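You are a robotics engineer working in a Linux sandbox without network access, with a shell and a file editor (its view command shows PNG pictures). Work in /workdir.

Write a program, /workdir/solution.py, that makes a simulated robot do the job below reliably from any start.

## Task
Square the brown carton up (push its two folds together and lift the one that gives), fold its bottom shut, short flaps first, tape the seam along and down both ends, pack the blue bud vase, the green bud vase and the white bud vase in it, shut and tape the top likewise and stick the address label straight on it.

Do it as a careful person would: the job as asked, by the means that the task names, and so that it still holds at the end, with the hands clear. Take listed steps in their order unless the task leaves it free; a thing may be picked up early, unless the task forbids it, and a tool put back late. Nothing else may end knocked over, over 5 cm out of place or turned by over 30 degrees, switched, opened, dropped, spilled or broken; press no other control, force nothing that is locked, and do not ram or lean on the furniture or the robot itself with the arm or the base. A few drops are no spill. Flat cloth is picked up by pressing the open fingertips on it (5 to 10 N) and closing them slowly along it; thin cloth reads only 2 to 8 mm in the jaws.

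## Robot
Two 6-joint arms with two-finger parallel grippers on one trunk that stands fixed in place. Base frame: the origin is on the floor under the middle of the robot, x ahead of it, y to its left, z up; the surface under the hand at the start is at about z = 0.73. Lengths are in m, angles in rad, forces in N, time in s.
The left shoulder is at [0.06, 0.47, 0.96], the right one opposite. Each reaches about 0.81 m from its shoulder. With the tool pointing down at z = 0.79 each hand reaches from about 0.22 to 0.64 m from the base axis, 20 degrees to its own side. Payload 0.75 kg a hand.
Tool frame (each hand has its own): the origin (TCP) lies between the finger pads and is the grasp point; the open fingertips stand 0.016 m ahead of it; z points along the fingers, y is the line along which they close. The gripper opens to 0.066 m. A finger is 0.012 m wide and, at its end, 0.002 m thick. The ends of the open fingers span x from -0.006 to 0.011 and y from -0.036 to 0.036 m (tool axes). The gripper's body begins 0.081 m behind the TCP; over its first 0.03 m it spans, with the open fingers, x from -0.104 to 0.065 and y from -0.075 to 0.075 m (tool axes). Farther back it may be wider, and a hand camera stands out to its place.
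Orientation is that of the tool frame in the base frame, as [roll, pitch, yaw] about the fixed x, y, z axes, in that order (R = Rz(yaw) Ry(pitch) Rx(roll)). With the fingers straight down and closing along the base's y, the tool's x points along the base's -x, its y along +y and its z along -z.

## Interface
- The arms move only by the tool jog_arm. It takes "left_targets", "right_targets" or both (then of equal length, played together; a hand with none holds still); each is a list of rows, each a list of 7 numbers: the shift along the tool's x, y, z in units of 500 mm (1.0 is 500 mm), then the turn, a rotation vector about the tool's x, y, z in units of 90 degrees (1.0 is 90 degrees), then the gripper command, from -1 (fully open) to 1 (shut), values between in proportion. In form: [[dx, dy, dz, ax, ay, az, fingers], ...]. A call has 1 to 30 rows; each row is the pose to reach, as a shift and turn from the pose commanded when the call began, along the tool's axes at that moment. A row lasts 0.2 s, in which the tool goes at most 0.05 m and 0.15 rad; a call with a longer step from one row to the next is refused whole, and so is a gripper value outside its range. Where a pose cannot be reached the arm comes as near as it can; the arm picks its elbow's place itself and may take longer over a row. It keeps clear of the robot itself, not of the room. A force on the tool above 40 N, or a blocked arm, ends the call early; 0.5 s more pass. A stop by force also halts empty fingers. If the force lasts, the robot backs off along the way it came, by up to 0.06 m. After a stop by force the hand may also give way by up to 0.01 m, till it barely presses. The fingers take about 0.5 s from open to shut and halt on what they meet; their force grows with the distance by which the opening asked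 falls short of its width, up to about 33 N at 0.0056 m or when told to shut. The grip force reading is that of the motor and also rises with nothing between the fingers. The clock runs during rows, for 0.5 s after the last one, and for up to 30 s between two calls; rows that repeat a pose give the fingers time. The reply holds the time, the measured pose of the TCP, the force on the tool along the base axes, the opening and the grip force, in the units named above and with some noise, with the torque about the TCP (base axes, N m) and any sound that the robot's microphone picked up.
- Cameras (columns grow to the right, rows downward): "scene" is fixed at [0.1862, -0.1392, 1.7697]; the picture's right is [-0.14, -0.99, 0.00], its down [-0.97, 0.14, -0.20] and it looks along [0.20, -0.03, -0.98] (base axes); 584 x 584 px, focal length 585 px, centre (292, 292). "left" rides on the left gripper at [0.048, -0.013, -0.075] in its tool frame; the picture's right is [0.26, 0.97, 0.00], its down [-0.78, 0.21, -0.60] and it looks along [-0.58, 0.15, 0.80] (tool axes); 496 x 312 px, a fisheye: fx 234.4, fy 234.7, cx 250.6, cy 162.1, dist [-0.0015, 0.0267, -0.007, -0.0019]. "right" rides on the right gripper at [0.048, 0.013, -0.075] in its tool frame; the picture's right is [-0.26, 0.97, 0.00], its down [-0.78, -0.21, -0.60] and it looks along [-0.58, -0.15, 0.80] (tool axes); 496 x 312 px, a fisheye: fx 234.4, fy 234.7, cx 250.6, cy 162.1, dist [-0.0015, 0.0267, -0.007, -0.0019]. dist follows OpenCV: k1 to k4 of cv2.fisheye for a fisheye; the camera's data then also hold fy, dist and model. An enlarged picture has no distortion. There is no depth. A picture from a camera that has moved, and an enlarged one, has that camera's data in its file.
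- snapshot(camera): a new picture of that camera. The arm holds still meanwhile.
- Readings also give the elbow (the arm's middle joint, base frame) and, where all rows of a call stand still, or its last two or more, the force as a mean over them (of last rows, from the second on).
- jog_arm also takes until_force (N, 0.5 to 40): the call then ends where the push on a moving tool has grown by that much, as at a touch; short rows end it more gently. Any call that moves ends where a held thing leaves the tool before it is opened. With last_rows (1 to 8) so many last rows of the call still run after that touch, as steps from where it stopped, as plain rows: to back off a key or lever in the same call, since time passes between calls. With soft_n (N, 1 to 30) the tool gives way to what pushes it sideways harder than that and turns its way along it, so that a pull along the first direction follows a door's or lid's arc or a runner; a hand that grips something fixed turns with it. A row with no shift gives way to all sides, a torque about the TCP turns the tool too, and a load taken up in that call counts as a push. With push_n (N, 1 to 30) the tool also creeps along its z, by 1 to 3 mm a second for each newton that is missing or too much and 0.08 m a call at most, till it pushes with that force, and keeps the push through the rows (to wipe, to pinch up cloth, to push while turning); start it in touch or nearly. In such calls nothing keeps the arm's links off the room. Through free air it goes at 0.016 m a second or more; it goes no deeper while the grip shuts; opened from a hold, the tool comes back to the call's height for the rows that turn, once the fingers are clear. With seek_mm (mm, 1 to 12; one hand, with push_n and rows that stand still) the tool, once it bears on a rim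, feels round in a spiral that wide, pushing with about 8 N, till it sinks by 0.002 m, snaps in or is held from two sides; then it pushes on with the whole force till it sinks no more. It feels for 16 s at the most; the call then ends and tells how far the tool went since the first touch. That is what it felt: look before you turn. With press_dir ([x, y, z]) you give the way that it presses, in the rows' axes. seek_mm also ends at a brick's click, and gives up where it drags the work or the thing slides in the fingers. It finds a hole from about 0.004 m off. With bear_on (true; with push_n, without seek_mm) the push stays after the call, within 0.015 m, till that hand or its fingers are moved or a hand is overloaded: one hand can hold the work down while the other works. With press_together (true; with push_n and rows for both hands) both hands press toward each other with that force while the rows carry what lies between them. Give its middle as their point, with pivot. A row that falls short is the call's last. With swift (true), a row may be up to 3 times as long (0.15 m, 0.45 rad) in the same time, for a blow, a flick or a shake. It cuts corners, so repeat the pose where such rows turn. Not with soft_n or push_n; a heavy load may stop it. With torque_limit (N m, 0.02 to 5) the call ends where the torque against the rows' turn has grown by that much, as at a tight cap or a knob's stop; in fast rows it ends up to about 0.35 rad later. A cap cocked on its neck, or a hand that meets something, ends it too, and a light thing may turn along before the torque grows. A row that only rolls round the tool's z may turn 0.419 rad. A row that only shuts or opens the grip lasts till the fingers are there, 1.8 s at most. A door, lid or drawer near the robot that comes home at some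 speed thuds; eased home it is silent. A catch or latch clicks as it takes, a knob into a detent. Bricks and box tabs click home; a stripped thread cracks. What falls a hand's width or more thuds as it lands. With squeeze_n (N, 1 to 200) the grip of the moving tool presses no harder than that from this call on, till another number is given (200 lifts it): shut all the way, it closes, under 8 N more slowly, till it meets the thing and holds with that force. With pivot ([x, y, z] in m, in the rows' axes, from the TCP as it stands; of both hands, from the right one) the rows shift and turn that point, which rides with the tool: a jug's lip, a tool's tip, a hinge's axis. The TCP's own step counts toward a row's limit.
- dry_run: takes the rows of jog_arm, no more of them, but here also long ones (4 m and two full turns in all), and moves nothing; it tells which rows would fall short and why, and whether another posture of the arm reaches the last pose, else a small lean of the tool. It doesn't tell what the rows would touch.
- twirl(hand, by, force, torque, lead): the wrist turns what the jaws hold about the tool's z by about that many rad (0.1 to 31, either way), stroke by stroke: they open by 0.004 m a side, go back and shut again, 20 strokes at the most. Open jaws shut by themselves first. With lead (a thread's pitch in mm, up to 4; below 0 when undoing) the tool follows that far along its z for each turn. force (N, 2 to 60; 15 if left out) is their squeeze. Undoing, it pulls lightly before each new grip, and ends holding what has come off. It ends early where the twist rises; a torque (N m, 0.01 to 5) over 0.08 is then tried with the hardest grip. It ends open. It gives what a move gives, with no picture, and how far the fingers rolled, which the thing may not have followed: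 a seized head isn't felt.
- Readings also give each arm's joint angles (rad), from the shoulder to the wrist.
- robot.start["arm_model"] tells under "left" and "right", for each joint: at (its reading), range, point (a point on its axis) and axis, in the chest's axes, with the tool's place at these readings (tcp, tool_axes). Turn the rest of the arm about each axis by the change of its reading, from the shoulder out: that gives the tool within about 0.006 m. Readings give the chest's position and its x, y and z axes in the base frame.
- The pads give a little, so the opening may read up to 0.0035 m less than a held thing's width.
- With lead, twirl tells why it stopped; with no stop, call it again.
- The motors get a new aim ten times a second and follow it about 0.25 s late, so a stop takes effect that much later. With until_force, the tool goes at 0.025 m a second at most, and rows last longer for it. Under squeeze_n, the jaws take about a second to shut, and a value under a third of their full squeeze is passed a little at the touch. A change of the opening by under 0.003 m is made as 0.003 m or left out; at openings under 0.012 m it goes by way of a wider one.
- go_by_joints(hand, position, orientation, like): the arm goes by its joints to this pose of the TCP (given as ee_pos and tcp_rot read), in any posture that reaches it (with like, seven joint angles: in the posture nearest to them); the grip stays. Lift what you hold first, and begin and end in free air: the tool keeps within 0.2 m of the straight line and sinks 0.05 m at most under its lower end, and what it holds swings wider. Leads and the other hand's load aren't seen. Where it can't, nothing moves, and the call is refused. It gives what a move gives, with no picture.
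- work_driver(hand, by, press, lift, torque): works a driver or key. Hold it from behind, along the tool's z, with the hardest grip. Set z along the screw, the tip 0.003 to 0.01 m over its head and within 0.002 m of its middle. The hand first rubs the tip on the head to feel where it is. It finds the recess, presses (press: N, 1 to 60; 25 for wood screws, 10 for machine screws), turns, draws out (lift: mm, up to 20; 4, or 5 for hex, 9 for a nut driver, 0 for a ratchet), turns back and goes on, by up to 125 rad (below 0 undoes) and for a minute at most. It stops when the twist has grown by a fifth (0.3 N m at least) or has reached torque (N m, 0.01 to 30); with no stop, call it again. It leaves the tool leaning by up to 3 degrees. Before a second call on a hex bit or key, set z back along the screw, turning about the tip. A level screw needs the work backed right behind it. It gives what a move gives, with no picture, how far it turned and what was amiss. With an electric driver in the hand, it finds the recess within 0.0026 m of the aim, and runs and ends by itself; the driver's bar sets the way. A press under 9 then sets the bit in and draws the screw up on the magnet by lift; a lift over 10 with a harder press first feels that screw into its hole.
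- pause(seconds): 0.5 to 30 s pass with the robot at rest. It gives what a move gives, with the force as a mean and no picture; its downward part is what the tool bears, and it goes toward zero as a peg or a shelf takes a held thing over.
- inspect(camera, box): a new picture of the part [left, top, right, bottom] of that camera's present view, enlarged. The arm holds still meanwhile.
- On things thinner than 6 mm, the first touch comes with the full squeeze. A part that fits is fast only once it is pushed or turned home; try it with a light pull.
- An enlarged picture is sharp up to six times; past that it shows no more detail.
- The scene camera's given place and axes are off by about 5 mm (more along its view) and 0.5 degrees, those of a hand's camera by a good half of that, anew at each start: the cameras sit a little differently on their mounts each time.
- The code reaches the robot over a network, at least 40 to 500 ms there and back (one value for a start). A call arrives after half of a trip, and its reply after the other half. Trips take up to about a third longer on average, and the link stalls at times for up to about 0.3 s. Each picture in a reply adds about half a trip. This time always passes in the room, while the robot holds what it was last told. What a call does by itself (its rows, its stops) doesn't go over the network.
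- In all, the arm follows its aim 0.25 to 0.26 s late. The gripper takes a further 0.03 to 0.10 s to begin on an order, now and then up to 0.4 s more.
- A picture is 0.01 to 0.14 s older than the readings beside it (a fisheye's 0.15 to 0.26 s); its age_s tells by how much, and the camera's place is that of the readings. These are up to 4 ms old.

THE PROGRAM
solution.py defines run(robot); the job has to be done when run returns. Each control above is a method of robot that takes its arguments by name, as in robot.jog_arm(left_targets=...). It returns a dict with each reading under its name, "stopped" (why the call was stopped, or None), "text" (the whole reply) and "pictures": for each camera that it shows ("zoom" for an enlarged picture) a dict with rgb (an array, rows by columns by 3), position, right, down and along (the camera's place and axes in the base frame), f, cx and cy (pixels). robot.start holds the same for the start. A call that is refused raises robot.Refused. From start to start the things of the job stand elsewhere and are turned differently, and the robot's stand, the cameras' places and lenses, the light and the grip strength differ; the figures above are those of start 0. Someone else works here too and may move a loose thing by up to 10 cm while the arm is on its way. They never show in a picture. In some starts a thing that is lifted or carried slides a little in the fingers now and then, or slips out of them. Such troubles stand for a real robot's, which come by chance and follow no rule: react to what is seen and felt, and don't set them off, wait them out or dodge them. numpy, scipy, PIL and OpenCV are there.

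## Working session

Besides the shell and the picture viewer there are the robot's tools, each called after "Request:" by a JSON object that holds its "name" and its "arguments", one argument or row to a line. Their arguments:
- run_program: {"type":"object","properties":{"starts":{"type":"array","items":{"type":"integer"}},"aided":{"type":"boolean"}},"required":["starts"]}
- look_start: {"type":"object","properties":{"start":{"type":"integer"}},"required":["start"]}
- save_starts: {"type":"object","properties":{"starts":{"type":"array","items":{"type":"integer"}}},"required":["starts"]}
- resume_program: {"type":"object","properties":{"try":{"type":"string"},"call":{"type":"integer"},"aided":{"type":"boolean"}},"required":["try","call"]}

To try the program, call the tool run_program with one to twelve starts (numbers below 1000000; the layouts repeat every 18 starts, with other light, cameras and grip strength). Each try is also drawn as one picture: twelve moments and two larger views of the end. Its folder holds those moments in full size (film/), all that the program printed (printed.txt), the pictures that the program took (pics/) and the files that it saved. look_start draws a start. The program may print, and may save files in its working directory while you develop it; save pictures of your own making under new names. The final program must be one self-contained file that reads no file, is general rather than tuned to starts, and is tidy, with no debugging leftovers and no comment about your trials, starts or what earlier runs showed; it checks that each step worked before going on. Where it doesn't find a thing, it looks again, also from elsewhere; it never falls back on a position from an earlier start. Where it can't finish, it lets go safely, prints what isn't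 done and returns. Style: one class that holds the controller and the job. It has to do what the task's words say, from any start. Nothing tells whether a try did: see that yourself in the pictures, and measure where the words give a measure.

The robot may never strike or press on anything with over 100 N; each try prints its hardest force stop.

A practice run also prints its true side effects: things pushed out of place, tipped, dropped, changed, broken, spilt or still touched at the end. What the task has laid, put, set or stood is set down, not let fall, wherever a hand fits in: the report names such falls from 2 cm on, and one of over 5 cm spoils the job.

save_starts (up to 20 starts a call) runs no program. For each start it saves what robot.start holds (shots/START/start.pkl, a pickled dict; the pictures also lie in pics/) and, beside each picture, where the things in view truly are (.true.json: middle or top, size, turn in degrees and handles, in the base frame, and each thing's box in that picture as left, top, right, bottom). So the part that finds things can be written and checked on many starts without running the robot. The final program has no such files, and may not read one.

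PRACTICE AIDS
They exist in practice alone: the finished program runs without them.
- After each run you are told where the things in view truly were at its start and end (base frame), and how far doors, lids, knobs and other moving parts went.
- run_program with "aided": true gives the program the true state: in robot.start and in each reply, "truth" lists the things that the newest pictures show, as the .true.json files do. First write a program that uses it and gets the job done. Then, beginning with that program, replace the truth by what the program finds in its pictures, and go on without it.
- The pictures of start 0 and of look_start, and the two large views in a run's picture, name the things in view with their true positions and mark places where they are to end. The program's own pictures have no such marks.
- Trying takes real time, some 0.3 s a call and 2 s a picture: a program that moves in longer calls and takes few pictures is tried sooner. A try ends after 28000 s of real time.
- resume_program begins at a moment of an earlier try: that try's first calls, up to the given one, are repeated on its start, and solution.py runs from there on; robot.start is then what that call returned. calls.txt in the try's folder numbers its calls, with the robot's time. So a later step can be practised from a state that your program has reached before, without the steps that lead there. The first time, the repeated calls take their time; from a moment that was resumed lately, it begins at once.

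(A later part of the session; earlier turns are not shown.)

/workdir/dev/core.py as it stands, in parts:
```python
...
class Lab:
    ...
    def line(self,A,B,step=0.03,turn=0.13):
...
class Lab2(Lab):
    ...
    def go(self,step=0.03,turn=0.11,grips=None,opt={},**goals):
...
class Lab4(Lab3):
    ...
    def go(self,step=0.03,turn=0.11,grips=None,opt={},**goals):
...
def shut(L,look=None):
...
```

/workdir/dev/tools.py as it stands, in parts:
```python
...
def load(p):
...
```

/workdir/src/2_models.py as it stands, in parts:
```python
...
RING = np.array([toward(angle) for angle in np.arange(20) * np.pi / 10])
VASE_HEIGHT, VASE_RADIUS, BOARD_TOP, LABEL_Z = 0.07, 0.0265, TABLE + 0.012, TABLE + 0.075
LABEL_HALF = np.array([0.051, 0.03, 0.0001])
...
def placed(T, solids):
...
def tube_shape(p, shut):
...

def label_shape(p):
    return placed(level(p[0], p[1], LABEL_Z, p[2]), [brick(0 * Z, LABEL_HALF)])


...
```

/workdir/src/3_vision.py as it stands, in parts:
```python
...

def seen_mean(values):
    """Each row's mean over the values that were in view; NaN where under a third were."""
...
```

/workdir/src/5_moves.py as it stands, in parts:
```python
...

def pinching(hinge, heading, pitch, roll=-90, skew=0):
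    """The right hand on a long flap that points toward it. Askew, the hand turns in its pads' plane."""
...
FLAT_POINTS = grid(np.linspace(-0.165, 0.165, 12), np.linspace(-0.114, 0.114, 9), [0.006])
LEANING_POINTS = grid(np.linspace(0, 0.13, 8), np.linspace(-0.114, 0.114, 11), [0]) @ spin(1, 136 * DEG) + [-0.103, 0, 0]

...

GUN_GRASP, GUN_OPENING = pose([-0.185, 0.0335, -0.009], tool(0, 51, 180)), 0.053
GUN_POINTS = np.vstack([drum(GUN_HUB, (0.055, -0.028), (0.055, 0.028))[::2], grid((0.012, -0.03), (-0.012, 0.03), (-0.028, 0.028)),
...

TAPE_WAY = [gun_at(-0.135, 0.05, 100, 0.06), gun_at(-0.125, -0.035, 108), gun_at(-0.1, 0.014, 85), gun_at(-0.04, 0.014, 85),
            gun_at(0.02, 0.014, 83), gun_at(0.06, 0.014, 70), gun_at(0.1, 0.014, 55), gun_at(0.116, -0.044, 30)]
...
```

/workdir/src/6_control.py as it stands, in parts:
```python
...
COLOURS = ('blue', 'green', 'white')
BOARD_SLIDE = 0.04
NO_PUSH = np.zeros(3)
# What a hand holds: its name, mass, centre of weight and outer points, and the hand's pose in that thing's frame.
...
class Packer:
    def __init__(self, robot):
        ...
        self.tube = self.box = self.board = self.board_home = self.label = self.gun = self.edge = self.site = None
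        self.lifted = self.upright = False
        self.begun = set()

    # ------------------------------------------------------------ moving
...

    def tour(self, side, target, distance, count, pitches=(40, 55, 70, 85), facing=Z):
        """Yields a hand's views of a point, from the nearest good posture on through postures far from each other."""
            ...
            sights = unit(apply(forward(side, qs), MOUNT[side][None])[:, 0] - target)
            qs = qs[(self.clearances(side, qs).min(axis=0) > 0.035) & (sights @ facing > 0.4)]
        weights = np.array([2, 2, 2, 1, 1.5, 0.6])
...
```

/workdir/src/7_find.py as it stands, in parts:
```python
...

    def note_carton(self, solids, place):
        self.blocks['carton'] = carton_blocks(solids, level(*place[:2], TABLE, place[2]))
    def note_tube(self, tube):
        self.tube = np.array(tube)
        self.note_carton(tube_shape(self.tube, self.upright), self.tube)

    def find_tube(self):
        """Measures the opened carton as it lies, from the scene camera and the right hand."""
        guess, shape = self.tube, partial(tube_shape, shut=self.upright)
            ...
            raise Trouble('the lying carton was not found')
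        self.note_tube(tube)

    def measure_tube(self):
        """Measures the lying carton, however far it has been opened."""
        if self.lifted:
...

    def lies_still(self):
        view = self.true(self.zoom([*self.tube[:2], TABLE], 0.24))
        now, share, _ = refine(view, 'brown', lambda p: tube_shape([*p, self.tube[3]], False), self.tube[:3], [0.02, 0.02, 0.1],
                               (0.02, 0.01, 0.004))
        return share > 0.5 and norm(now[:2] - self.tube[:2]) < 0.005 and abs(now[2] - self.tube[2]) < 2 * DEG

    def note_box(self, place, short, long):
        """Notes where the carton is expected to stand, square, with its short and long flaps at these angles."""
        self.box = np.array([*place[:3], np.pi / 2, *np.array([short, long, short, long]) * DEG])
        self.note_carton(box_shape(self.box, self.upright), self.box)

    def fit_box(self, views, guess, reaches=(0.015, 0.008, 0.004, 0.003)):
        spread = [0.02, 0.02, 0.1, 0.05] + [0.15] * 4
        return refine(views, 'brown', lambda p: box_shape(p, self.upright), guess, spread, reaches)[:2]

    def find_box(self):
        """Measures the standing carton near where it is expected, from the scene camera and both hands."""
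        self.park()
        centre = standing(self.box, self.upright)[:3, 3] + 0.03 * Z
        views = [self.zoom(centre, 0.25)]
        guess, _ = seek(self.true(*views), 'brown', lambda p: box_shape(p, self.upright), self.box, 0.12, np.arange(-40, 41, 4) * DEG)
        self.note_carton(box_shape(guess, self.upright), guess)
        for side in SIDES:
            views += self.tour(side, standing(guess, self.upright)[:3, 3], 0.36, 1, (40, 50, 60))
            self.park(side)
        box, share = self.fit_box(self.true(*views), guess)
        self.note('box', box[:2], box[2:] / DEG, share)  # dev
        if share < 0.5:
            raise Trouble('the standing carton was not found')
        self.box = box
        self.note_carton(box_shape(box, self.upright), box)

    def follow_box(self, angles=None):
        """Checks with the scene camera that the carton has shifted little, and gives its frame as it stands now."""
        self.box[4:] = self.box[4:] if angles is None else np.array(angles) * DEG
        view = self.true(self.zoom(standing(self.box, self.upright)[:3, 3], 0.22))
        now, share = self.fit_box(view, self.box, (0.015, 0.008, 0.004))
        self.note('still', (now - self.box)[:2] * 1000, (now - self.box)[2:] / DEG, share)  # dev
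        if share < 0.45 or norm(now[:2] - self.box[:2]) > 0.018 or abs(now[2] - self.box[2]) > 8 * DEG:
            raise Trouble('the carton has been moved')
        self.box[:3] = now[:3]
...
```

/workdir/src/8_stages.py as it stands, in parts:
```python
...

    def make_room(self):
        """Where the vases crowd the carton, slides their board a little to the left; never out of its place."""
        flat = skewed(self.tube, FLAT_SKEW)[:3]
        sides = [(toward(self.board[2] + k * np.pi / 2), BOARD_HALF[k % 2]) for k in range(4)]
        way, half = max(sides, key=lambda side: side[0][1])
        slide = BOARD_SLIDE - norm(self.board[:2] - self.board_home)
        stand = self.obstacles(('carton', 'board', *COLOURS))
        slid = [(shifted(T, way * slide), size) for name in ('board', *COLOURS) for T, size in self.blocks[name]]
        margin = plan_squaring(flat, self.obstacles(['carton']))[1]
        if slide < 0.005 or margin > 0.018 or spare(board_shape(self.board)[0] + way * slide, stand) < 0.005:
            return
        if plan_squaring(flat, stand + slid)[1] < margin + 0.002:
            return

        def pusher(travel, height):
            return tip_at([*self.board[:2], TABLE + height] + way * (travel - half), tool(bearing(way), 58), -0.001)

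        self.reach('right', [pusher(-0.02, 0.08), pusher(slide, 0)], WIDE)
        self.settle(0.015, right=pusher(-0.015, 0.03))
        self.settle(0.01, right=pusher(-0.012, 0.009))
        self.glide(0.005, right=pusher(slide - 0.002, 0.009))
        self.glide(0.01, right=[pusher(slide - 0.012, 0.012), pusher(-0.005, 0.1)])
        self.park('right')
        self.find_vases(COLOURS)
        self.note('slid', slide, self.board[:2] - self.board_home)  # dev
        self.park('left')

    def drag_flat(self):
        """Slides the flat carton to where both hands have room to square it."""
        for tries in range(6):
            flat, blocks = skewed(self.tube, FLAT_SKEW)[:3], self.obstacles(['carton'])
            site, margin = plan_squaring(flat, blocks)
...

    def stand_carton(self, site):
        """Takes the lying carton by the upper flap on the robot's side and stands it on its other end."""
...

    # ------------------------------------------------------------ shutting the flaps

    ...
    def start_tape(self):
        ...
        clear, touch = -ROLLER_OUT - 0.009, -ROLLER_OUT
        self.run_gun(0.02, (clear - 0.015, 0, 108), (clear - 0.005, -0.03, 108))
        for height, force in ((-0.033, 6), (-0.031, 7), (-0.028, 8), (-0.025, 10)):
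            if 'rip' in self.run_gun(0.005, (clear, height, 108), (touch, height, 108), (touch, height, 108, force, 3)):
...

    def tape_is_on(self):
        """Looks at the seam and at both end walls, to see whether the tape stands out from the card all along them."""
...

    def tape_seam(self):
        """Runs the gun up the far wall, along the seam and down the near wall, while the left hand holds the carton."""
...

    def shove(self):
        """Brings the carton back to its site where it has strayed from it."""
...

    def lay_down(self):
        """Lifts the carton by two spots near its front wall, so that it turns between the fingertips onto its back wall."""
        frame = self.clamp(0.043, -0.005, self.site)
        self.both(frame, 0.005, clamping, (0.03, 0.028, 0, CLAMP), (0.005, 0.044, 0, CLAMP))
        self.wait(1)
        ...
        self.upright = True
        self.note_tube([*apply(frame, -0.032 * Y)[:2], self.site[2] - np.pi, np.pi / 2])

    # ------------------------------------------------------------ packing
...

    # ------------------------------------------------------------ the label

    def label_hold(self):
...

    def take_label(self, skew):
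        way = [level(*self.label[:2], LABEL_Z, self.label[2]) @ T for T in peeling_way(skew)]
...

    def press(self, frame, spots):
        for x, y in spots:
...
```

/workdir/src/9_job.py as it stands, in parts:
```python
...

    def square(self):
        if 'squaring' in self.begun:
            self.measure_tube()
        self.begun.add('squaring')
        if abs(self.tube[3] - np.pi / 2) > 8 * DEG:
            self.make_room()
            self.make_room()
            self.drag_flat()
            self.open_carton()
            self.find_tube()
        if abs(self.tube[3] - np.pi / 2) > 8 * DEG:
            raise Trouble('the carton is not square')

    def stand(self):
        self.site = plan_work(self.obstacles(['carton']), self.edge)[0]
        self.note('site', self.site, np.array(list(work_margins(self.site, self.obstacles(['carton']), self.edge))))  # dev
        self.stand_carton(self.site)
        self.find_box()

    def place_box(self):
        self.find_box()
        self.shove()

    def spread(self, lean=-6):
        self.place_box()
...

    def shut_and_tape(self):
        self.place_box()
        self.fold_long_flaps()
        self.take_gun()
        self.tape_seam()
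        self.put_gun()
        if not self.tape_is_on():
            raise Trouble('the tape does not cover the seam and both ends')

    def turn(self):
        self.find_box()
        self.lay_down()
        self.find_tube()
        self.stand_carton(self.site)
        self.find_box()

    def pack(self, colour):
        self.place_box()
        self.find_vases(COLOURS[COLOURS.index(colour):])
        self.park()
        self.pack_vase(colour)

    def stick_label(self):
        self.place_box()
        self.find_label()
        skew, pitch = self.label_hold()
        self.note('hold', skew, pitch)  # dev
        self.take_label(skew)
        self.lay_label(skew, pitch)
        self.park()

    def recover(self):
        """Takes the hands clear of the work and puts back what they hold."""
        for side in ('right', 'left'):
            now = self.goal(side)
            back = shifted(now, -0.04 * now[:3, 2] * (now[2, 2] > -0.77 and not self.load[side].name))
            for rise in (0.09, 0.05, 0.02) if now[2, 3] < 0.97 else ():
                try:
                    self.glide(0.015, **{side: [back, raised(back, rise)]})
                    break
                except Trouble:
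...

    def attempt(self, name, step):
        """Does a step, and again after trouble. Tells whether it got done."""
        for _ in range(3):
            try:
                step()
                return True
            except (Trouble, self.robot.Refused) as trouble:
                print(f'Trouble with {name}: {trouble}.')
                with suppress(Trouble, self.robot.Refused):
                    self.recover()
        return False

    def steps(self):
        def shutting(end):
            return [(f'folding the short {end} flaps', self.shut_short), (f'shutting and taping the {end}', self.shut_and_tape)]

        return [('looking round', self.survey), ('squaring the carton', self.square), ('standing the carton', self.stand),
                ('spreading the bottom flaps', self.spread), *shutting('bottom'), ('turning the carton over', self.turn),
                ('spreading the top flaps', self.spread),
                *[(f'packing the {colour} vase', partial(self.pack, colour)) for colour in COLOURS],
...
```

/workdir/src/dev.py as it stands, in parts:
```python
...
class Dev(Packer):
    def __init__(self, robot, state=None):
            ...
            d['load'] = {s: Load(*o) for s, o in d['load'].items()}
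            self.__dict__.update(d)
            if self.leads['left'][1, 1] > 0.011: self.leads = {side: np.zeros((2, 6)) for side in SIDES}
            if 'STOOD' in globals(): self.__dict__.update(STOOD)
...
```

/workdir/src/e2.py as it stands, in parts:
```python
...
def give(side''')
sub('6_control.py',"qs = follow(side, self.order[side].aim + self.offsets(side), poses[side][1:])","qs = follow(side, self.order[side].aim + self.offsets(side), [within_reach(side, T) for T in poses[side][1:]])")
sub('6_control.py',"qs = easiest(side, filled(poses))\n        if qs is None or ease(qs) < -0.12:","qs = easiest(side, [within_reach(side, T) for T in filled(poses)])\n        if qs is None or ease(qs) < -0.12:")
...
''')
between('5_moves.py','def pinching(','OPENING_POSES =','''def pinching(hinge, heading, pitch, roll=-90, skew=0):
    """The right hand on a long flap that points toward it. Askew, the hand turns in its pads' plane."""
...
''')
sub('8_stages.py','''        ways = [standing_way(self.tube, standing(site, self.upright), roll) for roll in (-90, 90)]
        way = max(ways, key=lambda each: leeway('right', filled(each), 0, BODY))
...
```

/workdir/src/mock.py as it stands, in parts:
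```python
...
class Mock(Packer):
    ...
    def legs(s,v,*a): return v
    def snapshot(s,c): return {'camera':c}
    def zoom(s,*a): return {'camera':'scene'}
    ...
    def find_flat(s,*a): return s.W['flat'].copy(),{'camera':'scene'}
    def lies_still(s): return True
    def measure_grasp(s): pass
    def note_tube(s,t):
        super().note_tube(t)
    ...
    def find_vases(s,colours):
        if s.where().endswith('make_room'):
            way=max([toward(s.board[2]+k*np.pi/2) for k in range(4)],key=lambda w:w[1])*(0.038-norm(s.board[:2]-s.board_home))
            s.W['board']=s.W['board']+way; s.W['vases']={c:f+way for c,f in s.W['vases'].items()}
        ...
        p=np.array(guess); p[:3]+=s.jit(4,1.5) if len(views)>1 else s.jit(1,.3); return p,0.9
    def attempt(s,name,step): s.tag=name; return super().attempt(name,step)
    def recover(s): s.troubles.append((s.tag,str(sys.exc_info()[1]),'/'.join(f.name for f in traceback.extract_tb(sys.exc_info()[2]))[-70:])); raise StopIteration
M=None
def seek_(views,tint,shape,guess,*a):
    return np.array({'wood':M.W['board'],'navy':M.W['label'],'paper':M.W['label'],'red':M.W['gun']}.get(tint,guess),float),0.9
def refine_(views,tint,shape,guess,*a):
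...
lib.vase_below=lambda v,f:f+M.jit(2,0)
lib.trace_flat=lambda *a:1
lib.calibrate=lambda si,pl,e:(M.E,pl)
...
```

```bash
cd /workdir/runs; for r in 101_start*; do echo $r; grep -E "^   (box|tube) " $r/log.txt | awk '{printf "%s%.2f ", substr($1,1,1), $NF} END{print ""}'; grep -E "^   still " $r/log.txt | awk '{printf "%.2f ", $NF} END{print ""}'; grep -E "pinch|margin|slid|site|dragged|relay|hold|refused|>>" $r/log.txt | tr -s ' ' | cut -c1-150; done 2>&1 | head -120
```

```text
101_start4000
t0.80 b0.87 b0.88 b0.89 b0.88 b0.84 b0.83 b0.92 b0.78 t0.83 b0.90 b0.90 b0.86 b0.85 b0.83 b0.87 b0.88 b0.86 b0.86 b0.90 
0.93 0.93 0.76 0.85 0.89 0.87 0.69 0.95 0.71 0.89 0.99 0.98 0.96 0.99 0.99 0.87 
 slid 0.04 [-0.005 0.037]
 margin -1.0 0.008069186674240397
 dragged [ 444.643 -338.953 -112.869] [ 340. -312. -84.] [ 3.959 1.292 -1.435]
 margin 0.008069186674240286 0.008069186674240397
 site [ 0.395 -0.21 2.513] [0.029 0.029 0.015 0.03 0.021 0.019 0.027 0.014 0.018 0.015 0.045 0.037 0.031 0.04 0.042]
 pinch 0.0031 (-90, 0) 0.025
 >> 373 ['heard: snap']
 pinch 0.0034 (90, 0) 0.025
 >> 756 ['heard: snap']
 hold 45 36
 refused go_by_joints it found no way there; nothing moved
 refused go_by_joints it found no way there; nothing moved
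101_start4001
t0.85 b0.89 b0.89 b0.86 b0.85 b0.84 b0.86 b0.83 t0.80 b0.89 b0.89 b0.89 b0.89 b0.89 b0.89 b0.90 b0.92 b0.92 b0.81 
0.94 0.96 0.99 1.00 0.98 0.93 0.99 0.86 0.99 1.00 0.99 1.00 1.00 1.00 0.91 
 margin -0.01733610452258259 0.007740873218903604
 dragged [ 390.084 -192.483 -96.752] [ 424. -150. -99.] [ 2.377 0.208 -0.086]
 margin 0.007740873218903604 0.007740873218903604
 site [ 0.4 -0.17 2.478] [0.029 0.053 0.068 0.04 0.052 0.035 0.046 0.024 0.035 0.024 0.041 0.029 0.029 0.026 0.032]
 pinch 0.0032 (-90, 18) 0.010755358235557459
 >> 335 ['heard: snap']
 pinch 0.0032 (-90, 18) 0.01675743767717745
 relay [0.315 0.045 0.73 ] 0.026858407346410207
 relay [0.315 0.045 0.73 ] 0.026858407346410207
 relay [0.33 0.03 0.73] 0.026858407346410207
 >> 768 ['heard: snap']
 hold 0 36
 refused go_by_joints it found no way there; nothing moved
 refused go_by_joints it found no way there; nothing moved
 refused go_by_joints it found no way there; nothing moved
 refused go_by_joints it found no way there; nothing moved
101_start4002
t0.86 b0.85 b0.86 b0.89 b0.90 b0.85 b0.85 b0.74 b0.70 t0.87 b0.84 b0.85 b0.83 b0.81 b0.86 b0.84 b0.84 b0.86 b0.86 b0.83 
0.86 0.94 0.89 0.91 0.90 0.84 0.80 0.91 0.87 0.97 0.94 0.97 0.98 0.98 0.87 0.84 
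 margin -1.0 0.007740873218903715
 dragged [ 488.017 -253.263 -99.004] [ 388. -252. -96.] [-0.256 3.492 0.792]
 margin 0.006496025952714917 0.007740873218903715
 site [ 0.4 -0.17 2.478] [0.029 0.062 0.03 0.04 0.052 0.035 0.046 0.024 0.035 0.024 0.041 0.029 0.029 0.026 0.042]
 pinch 0.0032 (-90, 18) 0.010755358235557459
 >> 360 ['heard: snap']
 pinch 0.0032 (90, 0) 0.015689187471900023
 relay [0.36 0.015 0.742] 0.015000000000000024
 >> 759 ['heard: snap']
 hold 0 36
 refused go_by_joints it found no way there; nothing moved
 refused go_by_joints it found no way there; nothing moved
 refused go_by_joints it found no way there; nothing moved
 refused go_by_joints it found no way there; nothing moved
101_start4003
t0.80 b0.84 b0.83 b0.86 b0.87 b0.75 b0.75 b0.66 t0.79 b0.89 b0.88 b0.86 b0.86 b0.88 b0.87 b0.87 b0.85 b0.85 b0.82 
0.88 0.97 0.88 0.81 0.72 0.62 1.00 0.98 1.00 0.99 1.00 0.96 0.95 0.92 0.82 
 margin -1.0 0.008069186674240286
 dragged [ 373.064 -312.431 -108.508] [ 376. -318. -75.] [ 2.622 2.181 -1.208]
 margin 0.005747934525301226 0.008069186674240286
 site [ 0.395 -0.21 2.513] [0.029 0.092 0.013 0.03 0.021 0.019 0.027 0.014 0.018 0.015 0.045 0.037 0.031 0.04 0.042]
 pinch 0.0035 (-90, 0) 0.023126229840163187
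 >> 337 ['heard: snap']
 pinch 0.0035 (90, 0) 0.025
 >> 720 ['heard: snap']
 hold 45 36
 refused go_by_joints it found no way there; nothing moved
101_start4004
t0.85 b0.83 b0.85 b0.81 b0.82 b0.78 b0.79 b0.78 t0.92 b0.89 b0.89 b0.86 b0.87 b0.87 b0.86 b0.86 b0.92 b0.91 b0.89 
0.75 0.94 0.82 0.84 0.98 0.76 0.93 0.98 0.97 0.99 0.99 0.99 0.99 1.00 0.90 
 margin -0.005598225414812155 0.01999999999999999
 dragged [ 405.352 -190.017 -81.914] [ 334. -240. -90.] [2.712 0.877 0.17 ]
 margin 0.019191781670612904 0.01999999999999999
 site [ 0.4 -0.17 2.478] [0.029 0.045 0.068 0.04 0.052 0.035 0.046 0.024 0.035 0.024 0.041 0.029 0.029 0.026 0.042]
 pinch 0.0032 (-90, 18) 0.010755358235557459
 >> 334 ['heard: snap']
 pinch 0.0032 (90, 0) 0.015689187471900023
 relay [0.33 0.015 0.73 ] 0.021214946393618143
 relay [0.33 0.015 0.73 ] 0.02234544259471028
 >> 749 ['heard: snap, rip']
 >> 750 ['heard: snap']
 hold 0 36
 refused go_by_joints it found no way there; nothing moved
 refused go_by_joints it found no way there; nothing moved
 refused go_by_joints it found no way there; nothing moved
 refused go_by_joints it found no way there; nothing moved
101_start4005
t0.82 b0.80 b0.83 b0.84 b0.86 b0.84 b0.82 b0.82 b0.77 t0.87 b0.88 b0.86 b0.84 b0.85 b0.85 b0.85 b0.86 b0.90 b0.90 b0.84 
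0.85 0.76 0.76 0.75 0.76 1.00 0.60 0.92 0.92 0.88 0.91 0.64 0.73 0.87 1.00 0.93 
 margin -1.0 -0.006118813744518031
 dragged [ 440.432 -136.262 -104.443] [ 352. -150. -81.] [ 1.91 3.494 -0.447]
 margin -0.006118813744518253 -0.006118813744518031
 site [ 0.4 -0.17 2.478] [0.029 0.052 0.037 0.04 0.052 0.035 0.046 0.024 0.035 0.024 0.041 0.029 0.029 0.026 0.029]
 pinch 0.0032 (-90, 18) 0.010755358235557459
 >> 362 ['heard: snap']
 pinch 0.0032 (90, 0) 0.015689187471900023
 relay [0.36 0.045 0.73 ] 0.028603736598404535
 relay [0.36 0.045 0.73 ] 0.028603736598404535
 relay [0.33 0.03 0.73] 0.026858407346410207
 >> 798 ['heard: snap']
 hold 0 36
 refused go_by_joints it found no way there; nothing moved
 refused go_by_joints it found no way there; nothing moved
 refused go_by_joints it found no way there; nothing moved
```

```bash
cd /workdir/src; cat > e3.py <<'EOF'
from ed import *
# ---- board push
sub('5_moves.py','''def pinching(''','''def pushing_way(board, turn, distance, pitch, roll):
    """The open right hand's poses to slide the board along one of its axes: down before it (three), along, and away."""
    way = toward(board[2] + turn * np.pi / 2)
    edge, R = [*board[:2], TABLE + 0.009] - way * BOARD_HALF[turn % 2], tool(bearing(way), pitch, roll)
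    spots = ((-0.02, 0.07), (-0.015, 0.02), (-0.012, 0), (distance, 0), (distance - 0.01, 0.003), (-0.005, 0.09))
    return [tip_at(edge + way * along + up * Z, R, 0.007 if roll else -0.001) for along, up in spots]


def plan_push(flat, board, distance, fixed, vases):
    """The best way (turn, pitch, roll) to slide the board so far to the left, and the margin that squaring then has."""
    def margins(push):
        poses = pushing_way(board, push[0], distance, *push[1:])
        yield 0.015 - 0.0001 * abs(push[1] - 58) - 0.00001 * push[2]
        yield leeway('right', poses, WIDE, fixed)
        yield leeway('right', poses[:3], WIDE, vases)

    best = (None, -np.inf)
    for turn in range(4):
        slide = distance * toward(board[2] + turn * np.pi / 2)
        slid = [(shifted(T, slide), half) for T, half in board_blocks(board) + vases]
        if slide[1] > 0.4 * distance and spare(apply(slid[0][0], BOARD_POINTS), fixed) > 0.005:
            push, margin = best_of(itertools.product([turn], (58, 50, 65, 72), (0, 180)), margins)
            if margin > 0.002:
                best = max(best, (push, plan_squaring(flat, fixed + slid)[1]), key=lambda pair: pair[1])
    return best


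def pinching(''')
sub('5_moves.py','''LEANING_POINTS =''','''BOARD_POINTS = grid(*[np.linspace(-1, 1, 11)] * 2, [0]) * BOARD_HALF
LEANING_POINTS =''')
between('8_stages.py','    def make_room(','    def drag_flat(','''    def make_room(self):
        """Where the vases crowd the carton, slides their board a little to the left; never out of its place."""
        def left_to_go():
            return BOARD_SLIDE - norm(self.board[:2] - self.board_home)

        flat = skewed(self.tube, FLAT_SKEW)[:3]
        margin = plan_squaring(flat, self.obstacles(['carton']))[1]
        if left_to_go() < 0.01 or margin > 0.018:
            return
        vases = [block for colour in COLOURS for block in self.blocks[colour]]
        push, gained = plan_push(flat, self.board, left_to_go(), self.obstacles(('carton', 'board', *COLOURS)), vases)
        self.note('room', margin, push, gained)  # dev
        allowance = 0.01
        for _ in range(2 if gained > margin + 0.002 else 0):
            way = pushing_way(self.board, push[0], left_to_go() - allowance, *push[1:])
            heading = self.board[2]
            self.reach('right', way, WIDE)
            self.settle(0.015, right=way[1])
            self.settle(0.01, right=way[2])
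            self.glide(0.005, right=way[3])
            self.glide(0.01, right=way[4:])
            self.park('right')
            self.find_vases(COLOURS)
            self.park('left')
            self.board[2] = heading + wrap(2 * (self.board[2] - heading)) / 2
            self.note('slid', self.board[:2] - self.board_home, (self.board[2] - heading) / DEG)  # dev
            if left_to_go() < 0.005 or abs(self.board[2] - heading) > 15 * DEG:
                return
            allowance = max(allowance - left_to_go(), -0.005)

''')
sub('6_control.py',"BOARD_SLIDE = 0.04\n","BOARD_SLIDE = 0.041\n")
sub('6_control.py',"        self.lifted = self.upright = False\n        self.begun = set()\n","        self.watched = self.peeling = None\n        self.lifted = self.upright = self.stands = self.retrying = False\n")
sub('6_control.py',"facing=Z):","facing=Z, cone=66):")
sub('6_control.py',"(sights @ facing > 0.4)]","(sights @ facing > np.cos(cone * DEG))]")
# ---- towing
sub('5_moves.py','''GUN_GRASP, GUN_OPENING =''','''def towing_way(box, site, upright, flap, roll, skew):
    """A hand's poses to pinch an upright long flap, to draw the carton by it to a site, and away."""
    hinge = toward(flap * np.pi / 2) * (HALF_W + CARD / 2) + LONG_H * Z
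    hand = pinching(hinge, flap * np.pi / 2, 90 - box[4 + flap] / DEG, roll, skew)
    way = [standing(place, upright) @ hand for place in np.linspace(box[:3], site, 6)]
    return [raised(way[0], 0.06), *way, raised(way[-1], 0.06)]


GUN_GRASP, GUN_OPENING =''')
between('8_stages.py','    def shove(','    def lay_down(','''    def tow(self):
        """Draws the carton to its site by a long flap, with whichever hand reaches it best."""
        def margins(hold):
            yield 0.02 - 0.0002 * abs(hold[3]) if abs(self.box[4 + hold[1]]) < 25 * DEG else -1
            yield leeway(hold[0], towing_way(self.box, self.site, self.upright, *hold[1:]), WIDE, self.obstacles(['carton']))

        (side, *hold), margin = best_of(itertools.product(SIDES, (FRONT, BACK), (-90, 90), (0, 18, -18)), margins)
        self.note('tow', side, hold, margin)  # dev
        if margin > -0.005:
            way = towing_way(self.box, self.site, self.upright, *hold)
            self.reach(side, way, WIDE)
            self.settle(0.012, **{side: way[1]})
            self.pinch_flap(side)
            self.glide(0.01, **{side: way[2:-1]})
            self.fingers(side, 0.033)
            self.glide(**{side: way[-1]})
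            self.box[:3] = self.site
            self.find_box()

    def strayed(self, distance, degrees):
        return norm(self.box[:2] - self.site[:2]) > distance or abs(self.box[2] - self.site[2]) > degrees * DEG

    def place_box(self):
        """Measures the standing carton and brings it back to its site where it has strayed from it."""
        self.find_box()
        if self.strayed(0.04, 15):
            self.tow()
        if self.strayed(0.012, 5):
            z = 0.005 if self.upright else -0.022
            self.both(self.clamp(0, z, self.site), 0.012, clamping, (0, z), (0, z, 0.02), (0, z + 0.1, 0.025))
            self.find_box()

''')
between('8_stages.py','    def stand_carton(','    # ------------------------------------------------------------ shutting','''    def pinch_flap(self, side):
        self.fingers(side, 0)
        self.note('pinch', self.opening[side])  # dev
        if not 0.0012 < self.opening[side] < 0.01:
            self.fingers(side, WIDE)
            raise Trouble('the flap is not in the fingers')

    def stand_carton(self):
        """Takes the lying carton by the upper flap on the robot's side and stands it on its other end."""
        def margins(hold):
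            way = standing_way(self.tube, standing(self.site, self.upright), *hold)
            yield min(leeway('right', filled(way), 0, self.obstacles(['carton'])), 0.025) - 0.0002 * abs(hold[1])

        hold, _ = best_of(itertools.product((-90, 90), (0, 10, -10, 18, -18)), margins)
        way = standing_way(self.tube, standing(self.site, self.upright), *hold)
        self.reach('right', way, WIDE)
        if not self.lies_still():
            raise Trouble('the lying carton has been moved')
        self.settle(right=way[1])
        self.glide(0.012, right=way[2:4])
        self.pinch_flap('right')
        self.glide(0.02, right=way[4:7])
        self.fingers('right', 0.033)
        self.note_box(self.site, 0, 0)
        self.glide(right=way[7])

''')
sub('8_stages.py','''        frame = self.clamp(0.043, -0.005, self.site)
''','''        frame = self.clamp(0.043, -0.005, self.site)
''')
sub('8_stages.py','''        self.note_tube([*apply(frame, -0.032 * Y)[:2], self.site[2] - np.pi, np.pi / 2])
''','''        self.note_tube(laid(self.site))
''')
sub('5_moves.py','''def towing_way(''','''def laid(site):
    """The place of a carton that has been laid on its back wall from a site."""
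    return np.array([*apply(standing(site, False), -0.032 * Y)[:2], site[2] - np.pi, np.pi / 2])


def towing_way(''')
# ---- tape
sub('8_stages.py',"self.run_gun(0.02, (clear - 0.015, 0, 108), (clear - 0.005, -0.03, 108))\n        for height, force in ((-0.033, 6), (-0.031, 7), (-0.028, 8), (-0.025, 10)):","self.run_gun(0.02, (clear - 0.015, 0, 108), (clear - 0.005, -0.037, 108))\n        for height, force in ((-0.04, 6), (-0.036, 7), (-0.032, 7), (-0.028, 8), (-0.025, 10)):")
sub('5_moves.py',"gun_at(-0.125, -0.035, 108)","gun_at(-0.125, -0.04, 108)")
between('8_stages.py','    def tape_is_on(','    def tape_seam(','''    def shows_tape(self, view, spots):
        """Tells whether tape stands out from the card on both sides of it, along spots on the carton's middle line."""
        view, frame = self.true(view)[0], standing(self.box, self.upright)
        middle, *sides = (np.log(colours_at(view, apply(frame, spots + y * Y))) for y in (0.012, -0.04, 0.04))
        return np.mean(np.minimum(*(norm(middle - side) for side in sides)) > 0.1) > 0.85

    def seam_is_taped(self):
        self.park()
        seam = grid(np.linspace(-0.092, 0.092, 30), [0], [LONG_H])
        return self.shows_tape(self.zoom(standing(self.box, self.upright)[:3, 3], 0.16), seam)

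    def end_is_taped(self, side):
        """Looks with a hand at the end wall on its side."""
        frame = standing(self.box, self.upright)
        leg = grid([-SIGN[side] * (HALF_L + CARD)], [0], LONG_H - np.linspace(0.008, 0.03, 8))
        views = self.tour(side, apply(frame, leg[4]), 0.2, 2, (55, 70, 85, 100), -SIGN[side] * frame[:3, 0])
        views = self.legs(views, frame, side)  # dev
        taped = any(self.shows_tape(view, leg) for view in views)
        self.park(side)
        return taped

    def tape_is_on(self):
        return self.seam_is_taped() and all(map(self.end_is_taped, SIDES))

''')
# ---- vases
sub('8_stages.py','''    # ------------------------------------------------------------ the label
''','''    def is_packed(self, colour):
        """Looks down into the carton for a patch of a vase's glaze."""
        frame = standing(self.box, True)
        spots = apply(frame, grid(np.arange(-0.08, 0.081, 0.005), np.arange(-0.045, 0.046, 0.005), [0]))
        for view in self.tour('right', frame[:3, 3], 0.27, 3, (65, 80, 95, 110), cone=16):
            view = self.true(view)[0]
            glaze = np.nan_to_num(sample(view['maps'][colour], project(view, spots[:, None] + 0.014 * RING)))
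            self.note('packed', colour, [round(float(np.nan_to_num(sample(view['maps'][c], project(view, spots[:, None] + 0.014 * RING))).mean(axis=1).max()), 2) for c in COLOURS])  # dev
            if glaze.mean(axis=1).max() > 0.55:
                return True
        return False

    # ------------------------------------------------------------ the label
''')
# ---- label
between('8_stages.py','    def take_label(','    def press(','''    def take_label(self):
        """Pinches the end that stands out from the feeder and peels the label off."""
        self.find_label()
        self.peeling = self.label_hold()
        way = [level(*self.label[:2], LABEL_Z, self.label[2]) @ T for T in peeling_way(self.peeling[0])]
        self.reach('left', way, LABEL_OPENING)
        views = self.true(self.snapshot('left'), self.zoom([*self.label[:2], LABEL_Z], 0.12))
        now, share, _ = refine(views, 'paper', label_shape, self.label, [0.01, 0.01, 0.05], (0.01, 0.005, 0.003))
        self.note('label near', self.peeling, (now - self.label) * [1000, 1000, 1 / DEG], share)  # dev
        if share < 0.25 or norm(now[:2] - self.label[:2]) > 0.007:
            raise Trouble('the label has been moved')
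        self.settle(0.01, left=way[1])
        self.glide(0.002, {'left': 0}, left=way[2])
        self.fingers('left', 0)
        self.glide(0.006, left=way[3:])
        self.hold('left', 'label', 0, 0 * Z, held_label_shape([LABEL_HALF[0], 0, 0, 35 * DEG, 0])[0], on_label(self.peeling[0], 28, 35))

    def put_label_back(self):
        way = [level(*self.label[:2], LABEL_Z, self.label[2]) @ T for T in peeling_way(self.peeling[0])[::-1]]
        self.reach('left', way)
        self.glide(0.006, left=way[1:4])
        self.let_go('left', LABEL_OPENING)
        self.glide(0.006, left=way[4:])
        self.park('left')

    def aim_label(self, place, lean):
        """Where to bring the label that hangs over its place, given how the cameras see it sit in the fingers."""
        end = apply(place, LABEL_HALF * X)
        views = self.true(self.zoom(end, 0.12), *self.tour('right', end, 0.2, 1, (50, 65), unit(place[:3, 0] + Z)))
        guess = [*end[:2], bearing(place[:3, 0]), lean * DEG, end[2] + 0.01]
        found, share, _ = refine(views, 'paper', held_label_shape, guess, [0.01, 0.01, 0.1, 0.1, 0.003], (0.015, 0.008, 0.004, 0.003))
        self.note('label', (found - guess) * [1000, 1000, 1 / DEG, 1 / DEG, 1000], share)  # dev
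        if share > 0.4:
            return level(*end, guess[2]) @ inverse(level(*found[:2], end[2], found[2])) @ place
        if not self.retrying:
            raise Trouble('the label was not seen in the fingers')
        return place

    def lay_label(self):
        """Lays the label down on the carton and has the right hand pin it while the left one lets go."""
        skew, pitch = self.peeling
        self.reach('left', carry(standing(self.box, True) @ LABEL_PLACE, sticking_way(skew, pitch)))
        place = self.follow_box() @ LABEL_PLACE
        self.settle(0.01, left=place @ on_label(skew, pitch, pitch + 7, 0, 0.01))
        way = self.aim_label(place, pitch + 7) @ np.array(sticking_way(skew, pitch))
        self.reach('right', carry(place, [pressing(0.13, 0, 0.06), pressing(-0.04, 0)]), 0)
        self.settle(0.02, right=place @ pressing(0.04, 0, 0.05)[0])
        self.settle(0.004, left=raised(way[1], 0.01))
        self.glide(0.004, left=list(way[1:5]))
        self.press(place, [(0.036, 0), (0.01, 0)])
        self.glide(0.01, right=carry(place, [pressing(0.01, 0, 0.006), pressing(0.01, 0), pressing(0.01, 0, 0, 7)]))
        self.let_go('left', 0.008)
        self.glide(0.004, left=way[5])
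        self.glide(left=raised(shifted(way[5], -0.04 * way[5][:3, 2]), 0.04))
        self.glide(0.01, right=carry(place, [pressing(0.01, 0), pressing(0.01, 0, 0.03)]))
        self.park('left')

    def smooth_label(self):
        place = standing(self.box, True) @ LABEL_PLACE
        if norm(tip_of(self.goal('right')) - place[:3, 3]) > 0.05:
            self.reach('right', carry(place, [pressing(0, 0, 0.04), pressing(-0.04, 0), pressing(0.04, 0)]), 0)
        self.press(place, itertools.product((-0.024, -0.043, 0, 0.022, 0.043), (0, -0.021, 0.021)))
        self.lift_off('right')

    def label_turn(self):
        """By how much the label on the carton is turned from the seam; None if it is not seen there."""
        place = standing(self.box, True) @ LABEL_PLACE
        views = [*self.tour('left', place[:3, 3], 0.25, 1, (55, 70), cone=40)]
        self.park()
        views.append(self.zoom(place[:3, 3], 0.14))
        shape, guess = partial(label_shape, height=place[2, 3]), [*place[:2, 3], self.box[2]]
        start, score = seek(self.true(*views), 'paper', shape, guess, 0.025, np.arange(-20, 21, 4) * DEG, 0.003)
        found, share, _ = refine(self.true(*views), 'paper', shape, start, [0.02, 0.02, 0.1], (0.004, 0.003))
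        self.note('label on', (found - guess) * [1000, 1000, 1 / DEG], score, share)  # dev
        return abs(found[2] - self.box[2]) if score > 0.18 and share > 0.4 else None

''')
sub('2_models.py','''def label_shape(p):
    return placed(level(p[0], p[1], LABEL_Z, p[2])''','''def label_shape(p, height=LABEL_Z):
    return placed(level(p[0], p[1], height, p[2])''')
# ---- finding
sub('3_vision.py','''def seen_mean(''','''def changed(before, after, blocks):
    """The share of the blocks' tops that looks different in two views."""
    square = grid(*[np.linspace(-0.7, 0.7, 6)] * 2, [1])
    points = np.vstack([apply(T, square * np.take(half, [0, -2, -1])) for T, half in blocks])
    return np.mean(norm(np.log(colours_at(before, points) / colours_at(after, points))) > 0.2)


def seen_mean(''')
sub('7_find.py','''    def note_carton(''','''    def keep_watch(self):
        """Looks whether someone has moved the things that stand about, and finds those anew that look different."""
        self.park()
        before, self.watched = self.watched, self.snapshot('scene')
        finders = [(list(self.vases), partial(self.find_vases, list(self.vases))), (['feeder'], self.find_label), (['gun'], self.find_gun)]
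        self.note('watch', [round(float(changed(*self.true(before or self.watched, self.watched), self.blocks[name])), 2) for names, _ in finders for name in names if name in self.blocks])  # dev
        for names, find in finders if before else ():
            if any(changed(*self.true(before, self.watched), self.blocks[name]) > 0.4 for name in names if name in self.blocks):
                with suppress(Trouble):
                    find()
                self.park()
        if self.site is not None and min(work_margins(self.site, self.obstacles(['carton']), self.edge)) < 0:
            self.site = plan_work(self.obstacles(['carton']), self.edge)[0]

    def note_carton(''')
sub('7_find.py',"        self.tube = np.array(tube)\n","        self.tube, self.stands = np.array(tube), False\n")
sub('7_find.py','''        self.note_tube(tube)

''','''        self.note_tube(tube)
        return share

''')
sub('7_find.py','''        """Measures the opened carton as it lies, from the scene camera and the right hand."""''','''        """Measures the opened carton as it lies, from the scene camera and the right hand. Tells how well it fits."""''')
between('7_find.py','    def lies_still(','    def follow_box(','''    def lies_still(self):
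        view = self.true(self.zoom([*self.tube[:2], TABLE], 0.26))
        now, share, _ = refine(view, 'brown', lambda p: tube_shape([*p, self.tube[3]], self.upright), self.tube[:3],
                               [0.02, 0.02, 0.1], (0.02, 0.01, 0.004))
        leniency = 1 + 2 * np.sin(self.tube[3])
        self.note('lies', (now - self.tube[:3]) * [1000, 1000, 1 / DEG], share)  # dev
        return share > 0.45 and np.all(np.abs(now - self.tube[:3]) < leniency * np.array([0.004, 0.004, 2 * DEG]))

    def note_box(self, place, short, long):
        """Notes where the carton is expected to stand, square, with its short and long flaps at these angles."""
        self.box, self.stands = np.array([*place[:3], np.pi / 2, *np.array([short, long, short, long]) * DEG]), True
        self.note_carton(box_shape(self.box, self.upright), self.box)

    def fit_box(self, views, guess, reaches=(0.015, 0.008, 0.004, 0.003)):
        spread = [0.02, 0.02, 0.1, 0.05] + [0.15] * 4
        return refine(views, 'brown', partial(box_shape, upright=self.upright), guess, spread, reaches)[:2]

    def find_box(self):
        """Measures the standing carton, whose flaps may not be as expected, with all cameras. Tells how well it fits."""
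        def sought(flaps, degrees):
            shape, turns = partial(box_shape, upright=self.upright), np.arange(-degrees, degrees + 1, 4) * DEG
            return seek(self.true(views[0]), 'brown', shape, [*self.box[:3], np.pi / 2, *flaps], 0.14, turns)[0]

        self.park()
        views = [self.zoom(standing(self.box, self.upright)[:3, 3] + 0.03 * Z, 0.27)]
        guess = sought(self.box[4:], 40)
        self.note_carton(box_shape(guess, self.upright), guess)
        for side in SIDES:
            views += self.tour(side, standing(guess, self.upright)[:3, 3], 0.36, 1, (40, 50, 60))
            self.park(side)
        fits = [self.fit_box(self.true(*views), guess)]
        for flaps in FLAP_STATES if fits[0][1] < 0.65 or self.retrying else ():
            fits.append(self.fit_box(self.true(*views), sought(np.tile(flaps, 2) * DEG, 88)))
        box, share = max(fits, key=lambda fit: fit[1] + 0.03 * (fit is fits[0]))
        self.note('box', box[:2], box[2:] / DEG, [round(fit[1], 2) for fit in fits[1:]], share)  # dev
        if share < 0.5:
            raise Trouble('the standing carton was not found')
        box[4:] = np.roll(box[4:], 2 * (abs(wrap(box[2] - self.site[2])) > np.pi / 2))
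        box[2] = self.site[2] + wrap(2 * (box[2] - self.site[2])) / 2
        self.box = box
        self.note_carton(box_shape(box, self.upright), box)
        return share

    def find_carton(self, shut):
        """Finds out whether the carton lies or stands and, once its bottom is shut, which way up."""
        lying_fit = standing_fit = 0
        self.upright, self.tube = shut, laid(self.site) if shut else self.tube
        with suppress(Trouble):
            lying_fit = self.find_tube()
        self.upright = False
        self.note_box(self.site, 90 * shut, 90 * shut)
        with suppress(Trouble):
            standing_fit = self.find_box()
        if not lying_fit and not standing_fit:
            raise Trouble('the carton was not found')
        if lying_fit > standing_fit:
            self.upright = shut
            self.note_tube(self.tube)
        elif shut and not self.seam_is_taped():
            self.upright = True
            self.note_box(self.box, 0, 0)

''')
sub('6_control.py',"BOARD_SLIDE =","# The angles that the short and the long flaps may have: open, sprung back or shut.\nFLAP_STATES = ((0, 0), (55, 0), (86, 0), (88, 55), (90, 90))\nBOARD_SLIDE =")
# ---- job
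between('9_job.py','    def square(','    def spread(','''    def square(self):
        if self.retrying:
            self.measure_tube()
        if abs(self.tube[3] - np.pi / 2) > 8 * DEG:
            self.make_room()
            self.drag_flat()
            self.open_carton()
            self.find_tube()
        if abs(self.tube[3] - np.pi / 2) > 8 * DEG:
            raise Trouble('the carton is not square')

    def stand(self):
        self.site = plan_work(self.obstacles(['carton']), self.edge)[0]
        self.note('site', self.site, min(work_margins(self.site, self.obstacles(['carton']), self.edge)))  # dev
        if self.retrying:
            self.find_carton(False)
        if not self.stands:
            self.stand_carton()
        self.find_box()

''')
between('9_job.py','    def shut_and_tape(','    def recover(','''    def shut_and_tape(self):
        self.place_box()
        if self.retrying and self.tape_is_on():
            return
        self.fold_long_flaps()
        self.take_gun()
        self.tape_seam()
        self.put_gun()
        if not self.tape_is_on():
            raise Trouble('the tape does not cover the seam and both ends')

    def turn(self):
        if self.retrying:
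            self.find_carton(True)
        if not self.upright:
            self.find_box()
            self.lay_down()
            self.find_tube()
        if not self.stands:
            self.stand_carton()
        self.find_box()
        if self.seam_is_taped():
            raise Trouble('the bottom is still on top')

    def pack(self, colour):
        self.place_box()
        if not (self.retrying and self.is_packed(colour)):
            self.park()
            self.find_vases(list(self.vases))
            self.park()
            self.pack_vase(colour)
            if not self.is_packed(colour):
                raise Trouble(f'the {colour} vase was not seen in the carton')
        del self.vases[colour]
        self.blocks.pop(colour, None)

    def stick_label(self):
        if self.load['left'].name == 'label':
            self.find_box()
        else:
            self.place_box()
            if not self.retrying or self.label_turn() is None:
                self.take_label()
        if self.load['left'].name == 'label':
            self.lay_label()
        self.smooth_label()
        self.find_box()
        turn = self.label_turn()
        if turn is None or turn > 5 * DEG:
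            raise Trouble('the label does not lie straight on the carton')

''')
between('9_job.py','    def attempt(','    def steps(','''    def attempt(self, name, step):
        """Does a step, and again after trouble. Tells whether it got done."""
        troubles = Trouble, self.robot.Refused, ValueError
        for tries in range(4):
            self.retrying = tries > 0
            try:
                self.keep_watch()
                step()
                return True
            except troubles as trouble:
                print(f'Trouble with {name}: {trouble}.')
                with suppress(*troubles):
                    self.recover()
        if self.load['left'].name == 'label':
            with suppress(*troubles):
                self.put_label_back()
        return False

''')
sub('dev.py',"            self.__dict__.update(d)\n","            self.__dict__.update(d); self.stands = d.get('stands', self.box is not None)\n")
EOF
python3 e3.py; cat >> mock.py <<'EOF'
EOF
python3 - <<'EOF'
from ed import *
sub('mock.py',"    def lies_still(s): return True\n","    def lies_still(s): return True\n    def seam_is_taped(s): s.park(); return not s.where().startswith('turn') and 'turn/seam' not in s.where()\n")
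sub('mock.py',"lib.trace_flat=","lib.changed=lambda *a:0\nlib.sample=lambda im,px:np.ones(px.shape[:-1])\nlib.project=lambda v,p:p[...,:2]\nlib.trace_flat=")
sub('mock.py',"    def snapshot(s,c): return {'camera':c}","    def snapshot(s,c): return {'camera':c,'maps':collections.defaultdict(int)}")
sub('mock.py',"""            way=max([toward(s.board[2]+k*np.pi/2) for k in range(4)],key=lambda w:w[1])*(0.038-norm(s.board[:2]-s.board_home))""","""            way=toward(s.board[2]+[n for n in s.notes if n[0]=='room'][-1][2][0]*np.pi/2)*(0.040-norm(s.board[:2]-s.board_home))""")
sub('mock.py',"    return np.array({'wood'","    if 'label_turn' in M.where(): return np.array(guess),0.9\n    return np.array({'wood'")
EOF
./mk.sh x/all.py; time OMP_NUM_THREADS=1 OPENBLAS_NUM_THREADS=1 python3 mock.py 0:18 101 143 145 148 120 140
```

```text
0 | ('standing the carton', 'the flap is not in the fingers', 'attempt/stand/stand_carton/pinch_flap')
1 | ('standing the carton', 'the flap is not in the fingers', 'attempt/stand/stand_carton/pinch_flap')
2 | ('standing the carton', 'the flap is not in the fingers', 'attempt/stand/stand_carton/pinch_flap')
3 | ('standing the carton', 'the flap is not in the fingers', 'attempt/stand/stand_carton/pinch_flap')
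4 | ('standing the carton', 'the flap is not in the fingers', 'attempt/stand/stand_carton/pinch_flap')
5 | ('standing the carton', 'the flap is not in the fingers', 'attempt/stand/stand_carton/pinch_flap') | feeder 0.001 square/open_carton
6 | ('standing the carton', 'the flap is not in the fingers', 'attempt/stand/stand_carton/pinch_flap')
7 | ('standing the carton', 'the flap is not in the fingers', 'attempt/stand/stand_carton/pinch_flap')
8 | ('standing the carton', 'the flap is not in the fingers', 'attempt/stand/stand_carton/pinch_flap')
9 | ('standing the carton', 'the flap is not in the fingers', 'attempt/stand/stand_carton/pinch_flap') | vase -0.002 square/open_carton | gun -0.004 square/open_carton
10 | ('standing the carton', 'the flap is not in the fingers', 'attempt/stand/stand_carton/pinch_flap')
11 | ('standing the carton', 'the flap is not in the fingers', 'attempt/stand/stand_carton/pinch_flap')
12 | ('standing the carton', 'the flap is not in the fingers', 'attempt/stand/stand_carton/pinch_flap')
13 | ('standing the carton', 'the flap is not in the fingers', 'attempt/stand/stand_carton/pinch_flap')
14 | ('standing the carton', 'the flap is not in the fingers', 'attempt/stand/stand_carton/pinch_flap') | vase -0.002 square/open_carton | wrist 0.072 square/open_carton
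15 | ('standing the carton', 'the flap is not in the fingers', 'attempt/stand/stand_carton/pinch_flap')
16 | ('standing the carton', 'the flap is not in the fingers', 'attempt/stand/stand_carton/pinch_flap')
17 | ('standing the carton', 'the flap is not in the fingers', 'attempt/stand/stand_carton/pinch_flap')
101 | ('standing the carton', 'the flap is not in the fingers', 'attempt/stand/stand_carton/pinch_flap')
143 | ('standing the carton', 'the flap is not in the fingers', 'attempt/stand/stand_carton/pinch_flap')
145 | ('standing the carton', 'the flap is not in the fingers', 'attempt/stand/stand_carton/pinch_flap')
148 | ('standing the carton', 'the flap is not in the fingers', 'attempt/stand/stand_carton/pinch_flap')
120 | ('standing the carton', 'the flap is not in the fingers', 'attempt/stand/stand_carton/pinch_flap')
140 | ('standing the carton', 'the flap is not in the fingers', 'attempt/stand/stand_carton/pinch_flap') | body 0.007 square/make_room
n 24 failed 24 time 7 {'arms': [0.013, 0.019, 0.025], 'limit': [0.095, 0.121, 0.159], 'wrist': [0.072, 0.222, 0.342], 'elbow': [0.42, 0.746, 0.896], 'body': [0.007, 0.02, 0.036], 'easel': [0.031, 0.061, 0.117], 'vase': [-0.002, 0.005, 0.017], 'feeder': [0.001, 0.014, 0.05], 'gun': [-0.004, 0.01, 0.027], 'board': [0.004, 0.004, 0.014], 'carton': [0.043, 0.043, 0.044]}
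real	1m22.447s
user	2m41.656s
sys	0m0.550s
```

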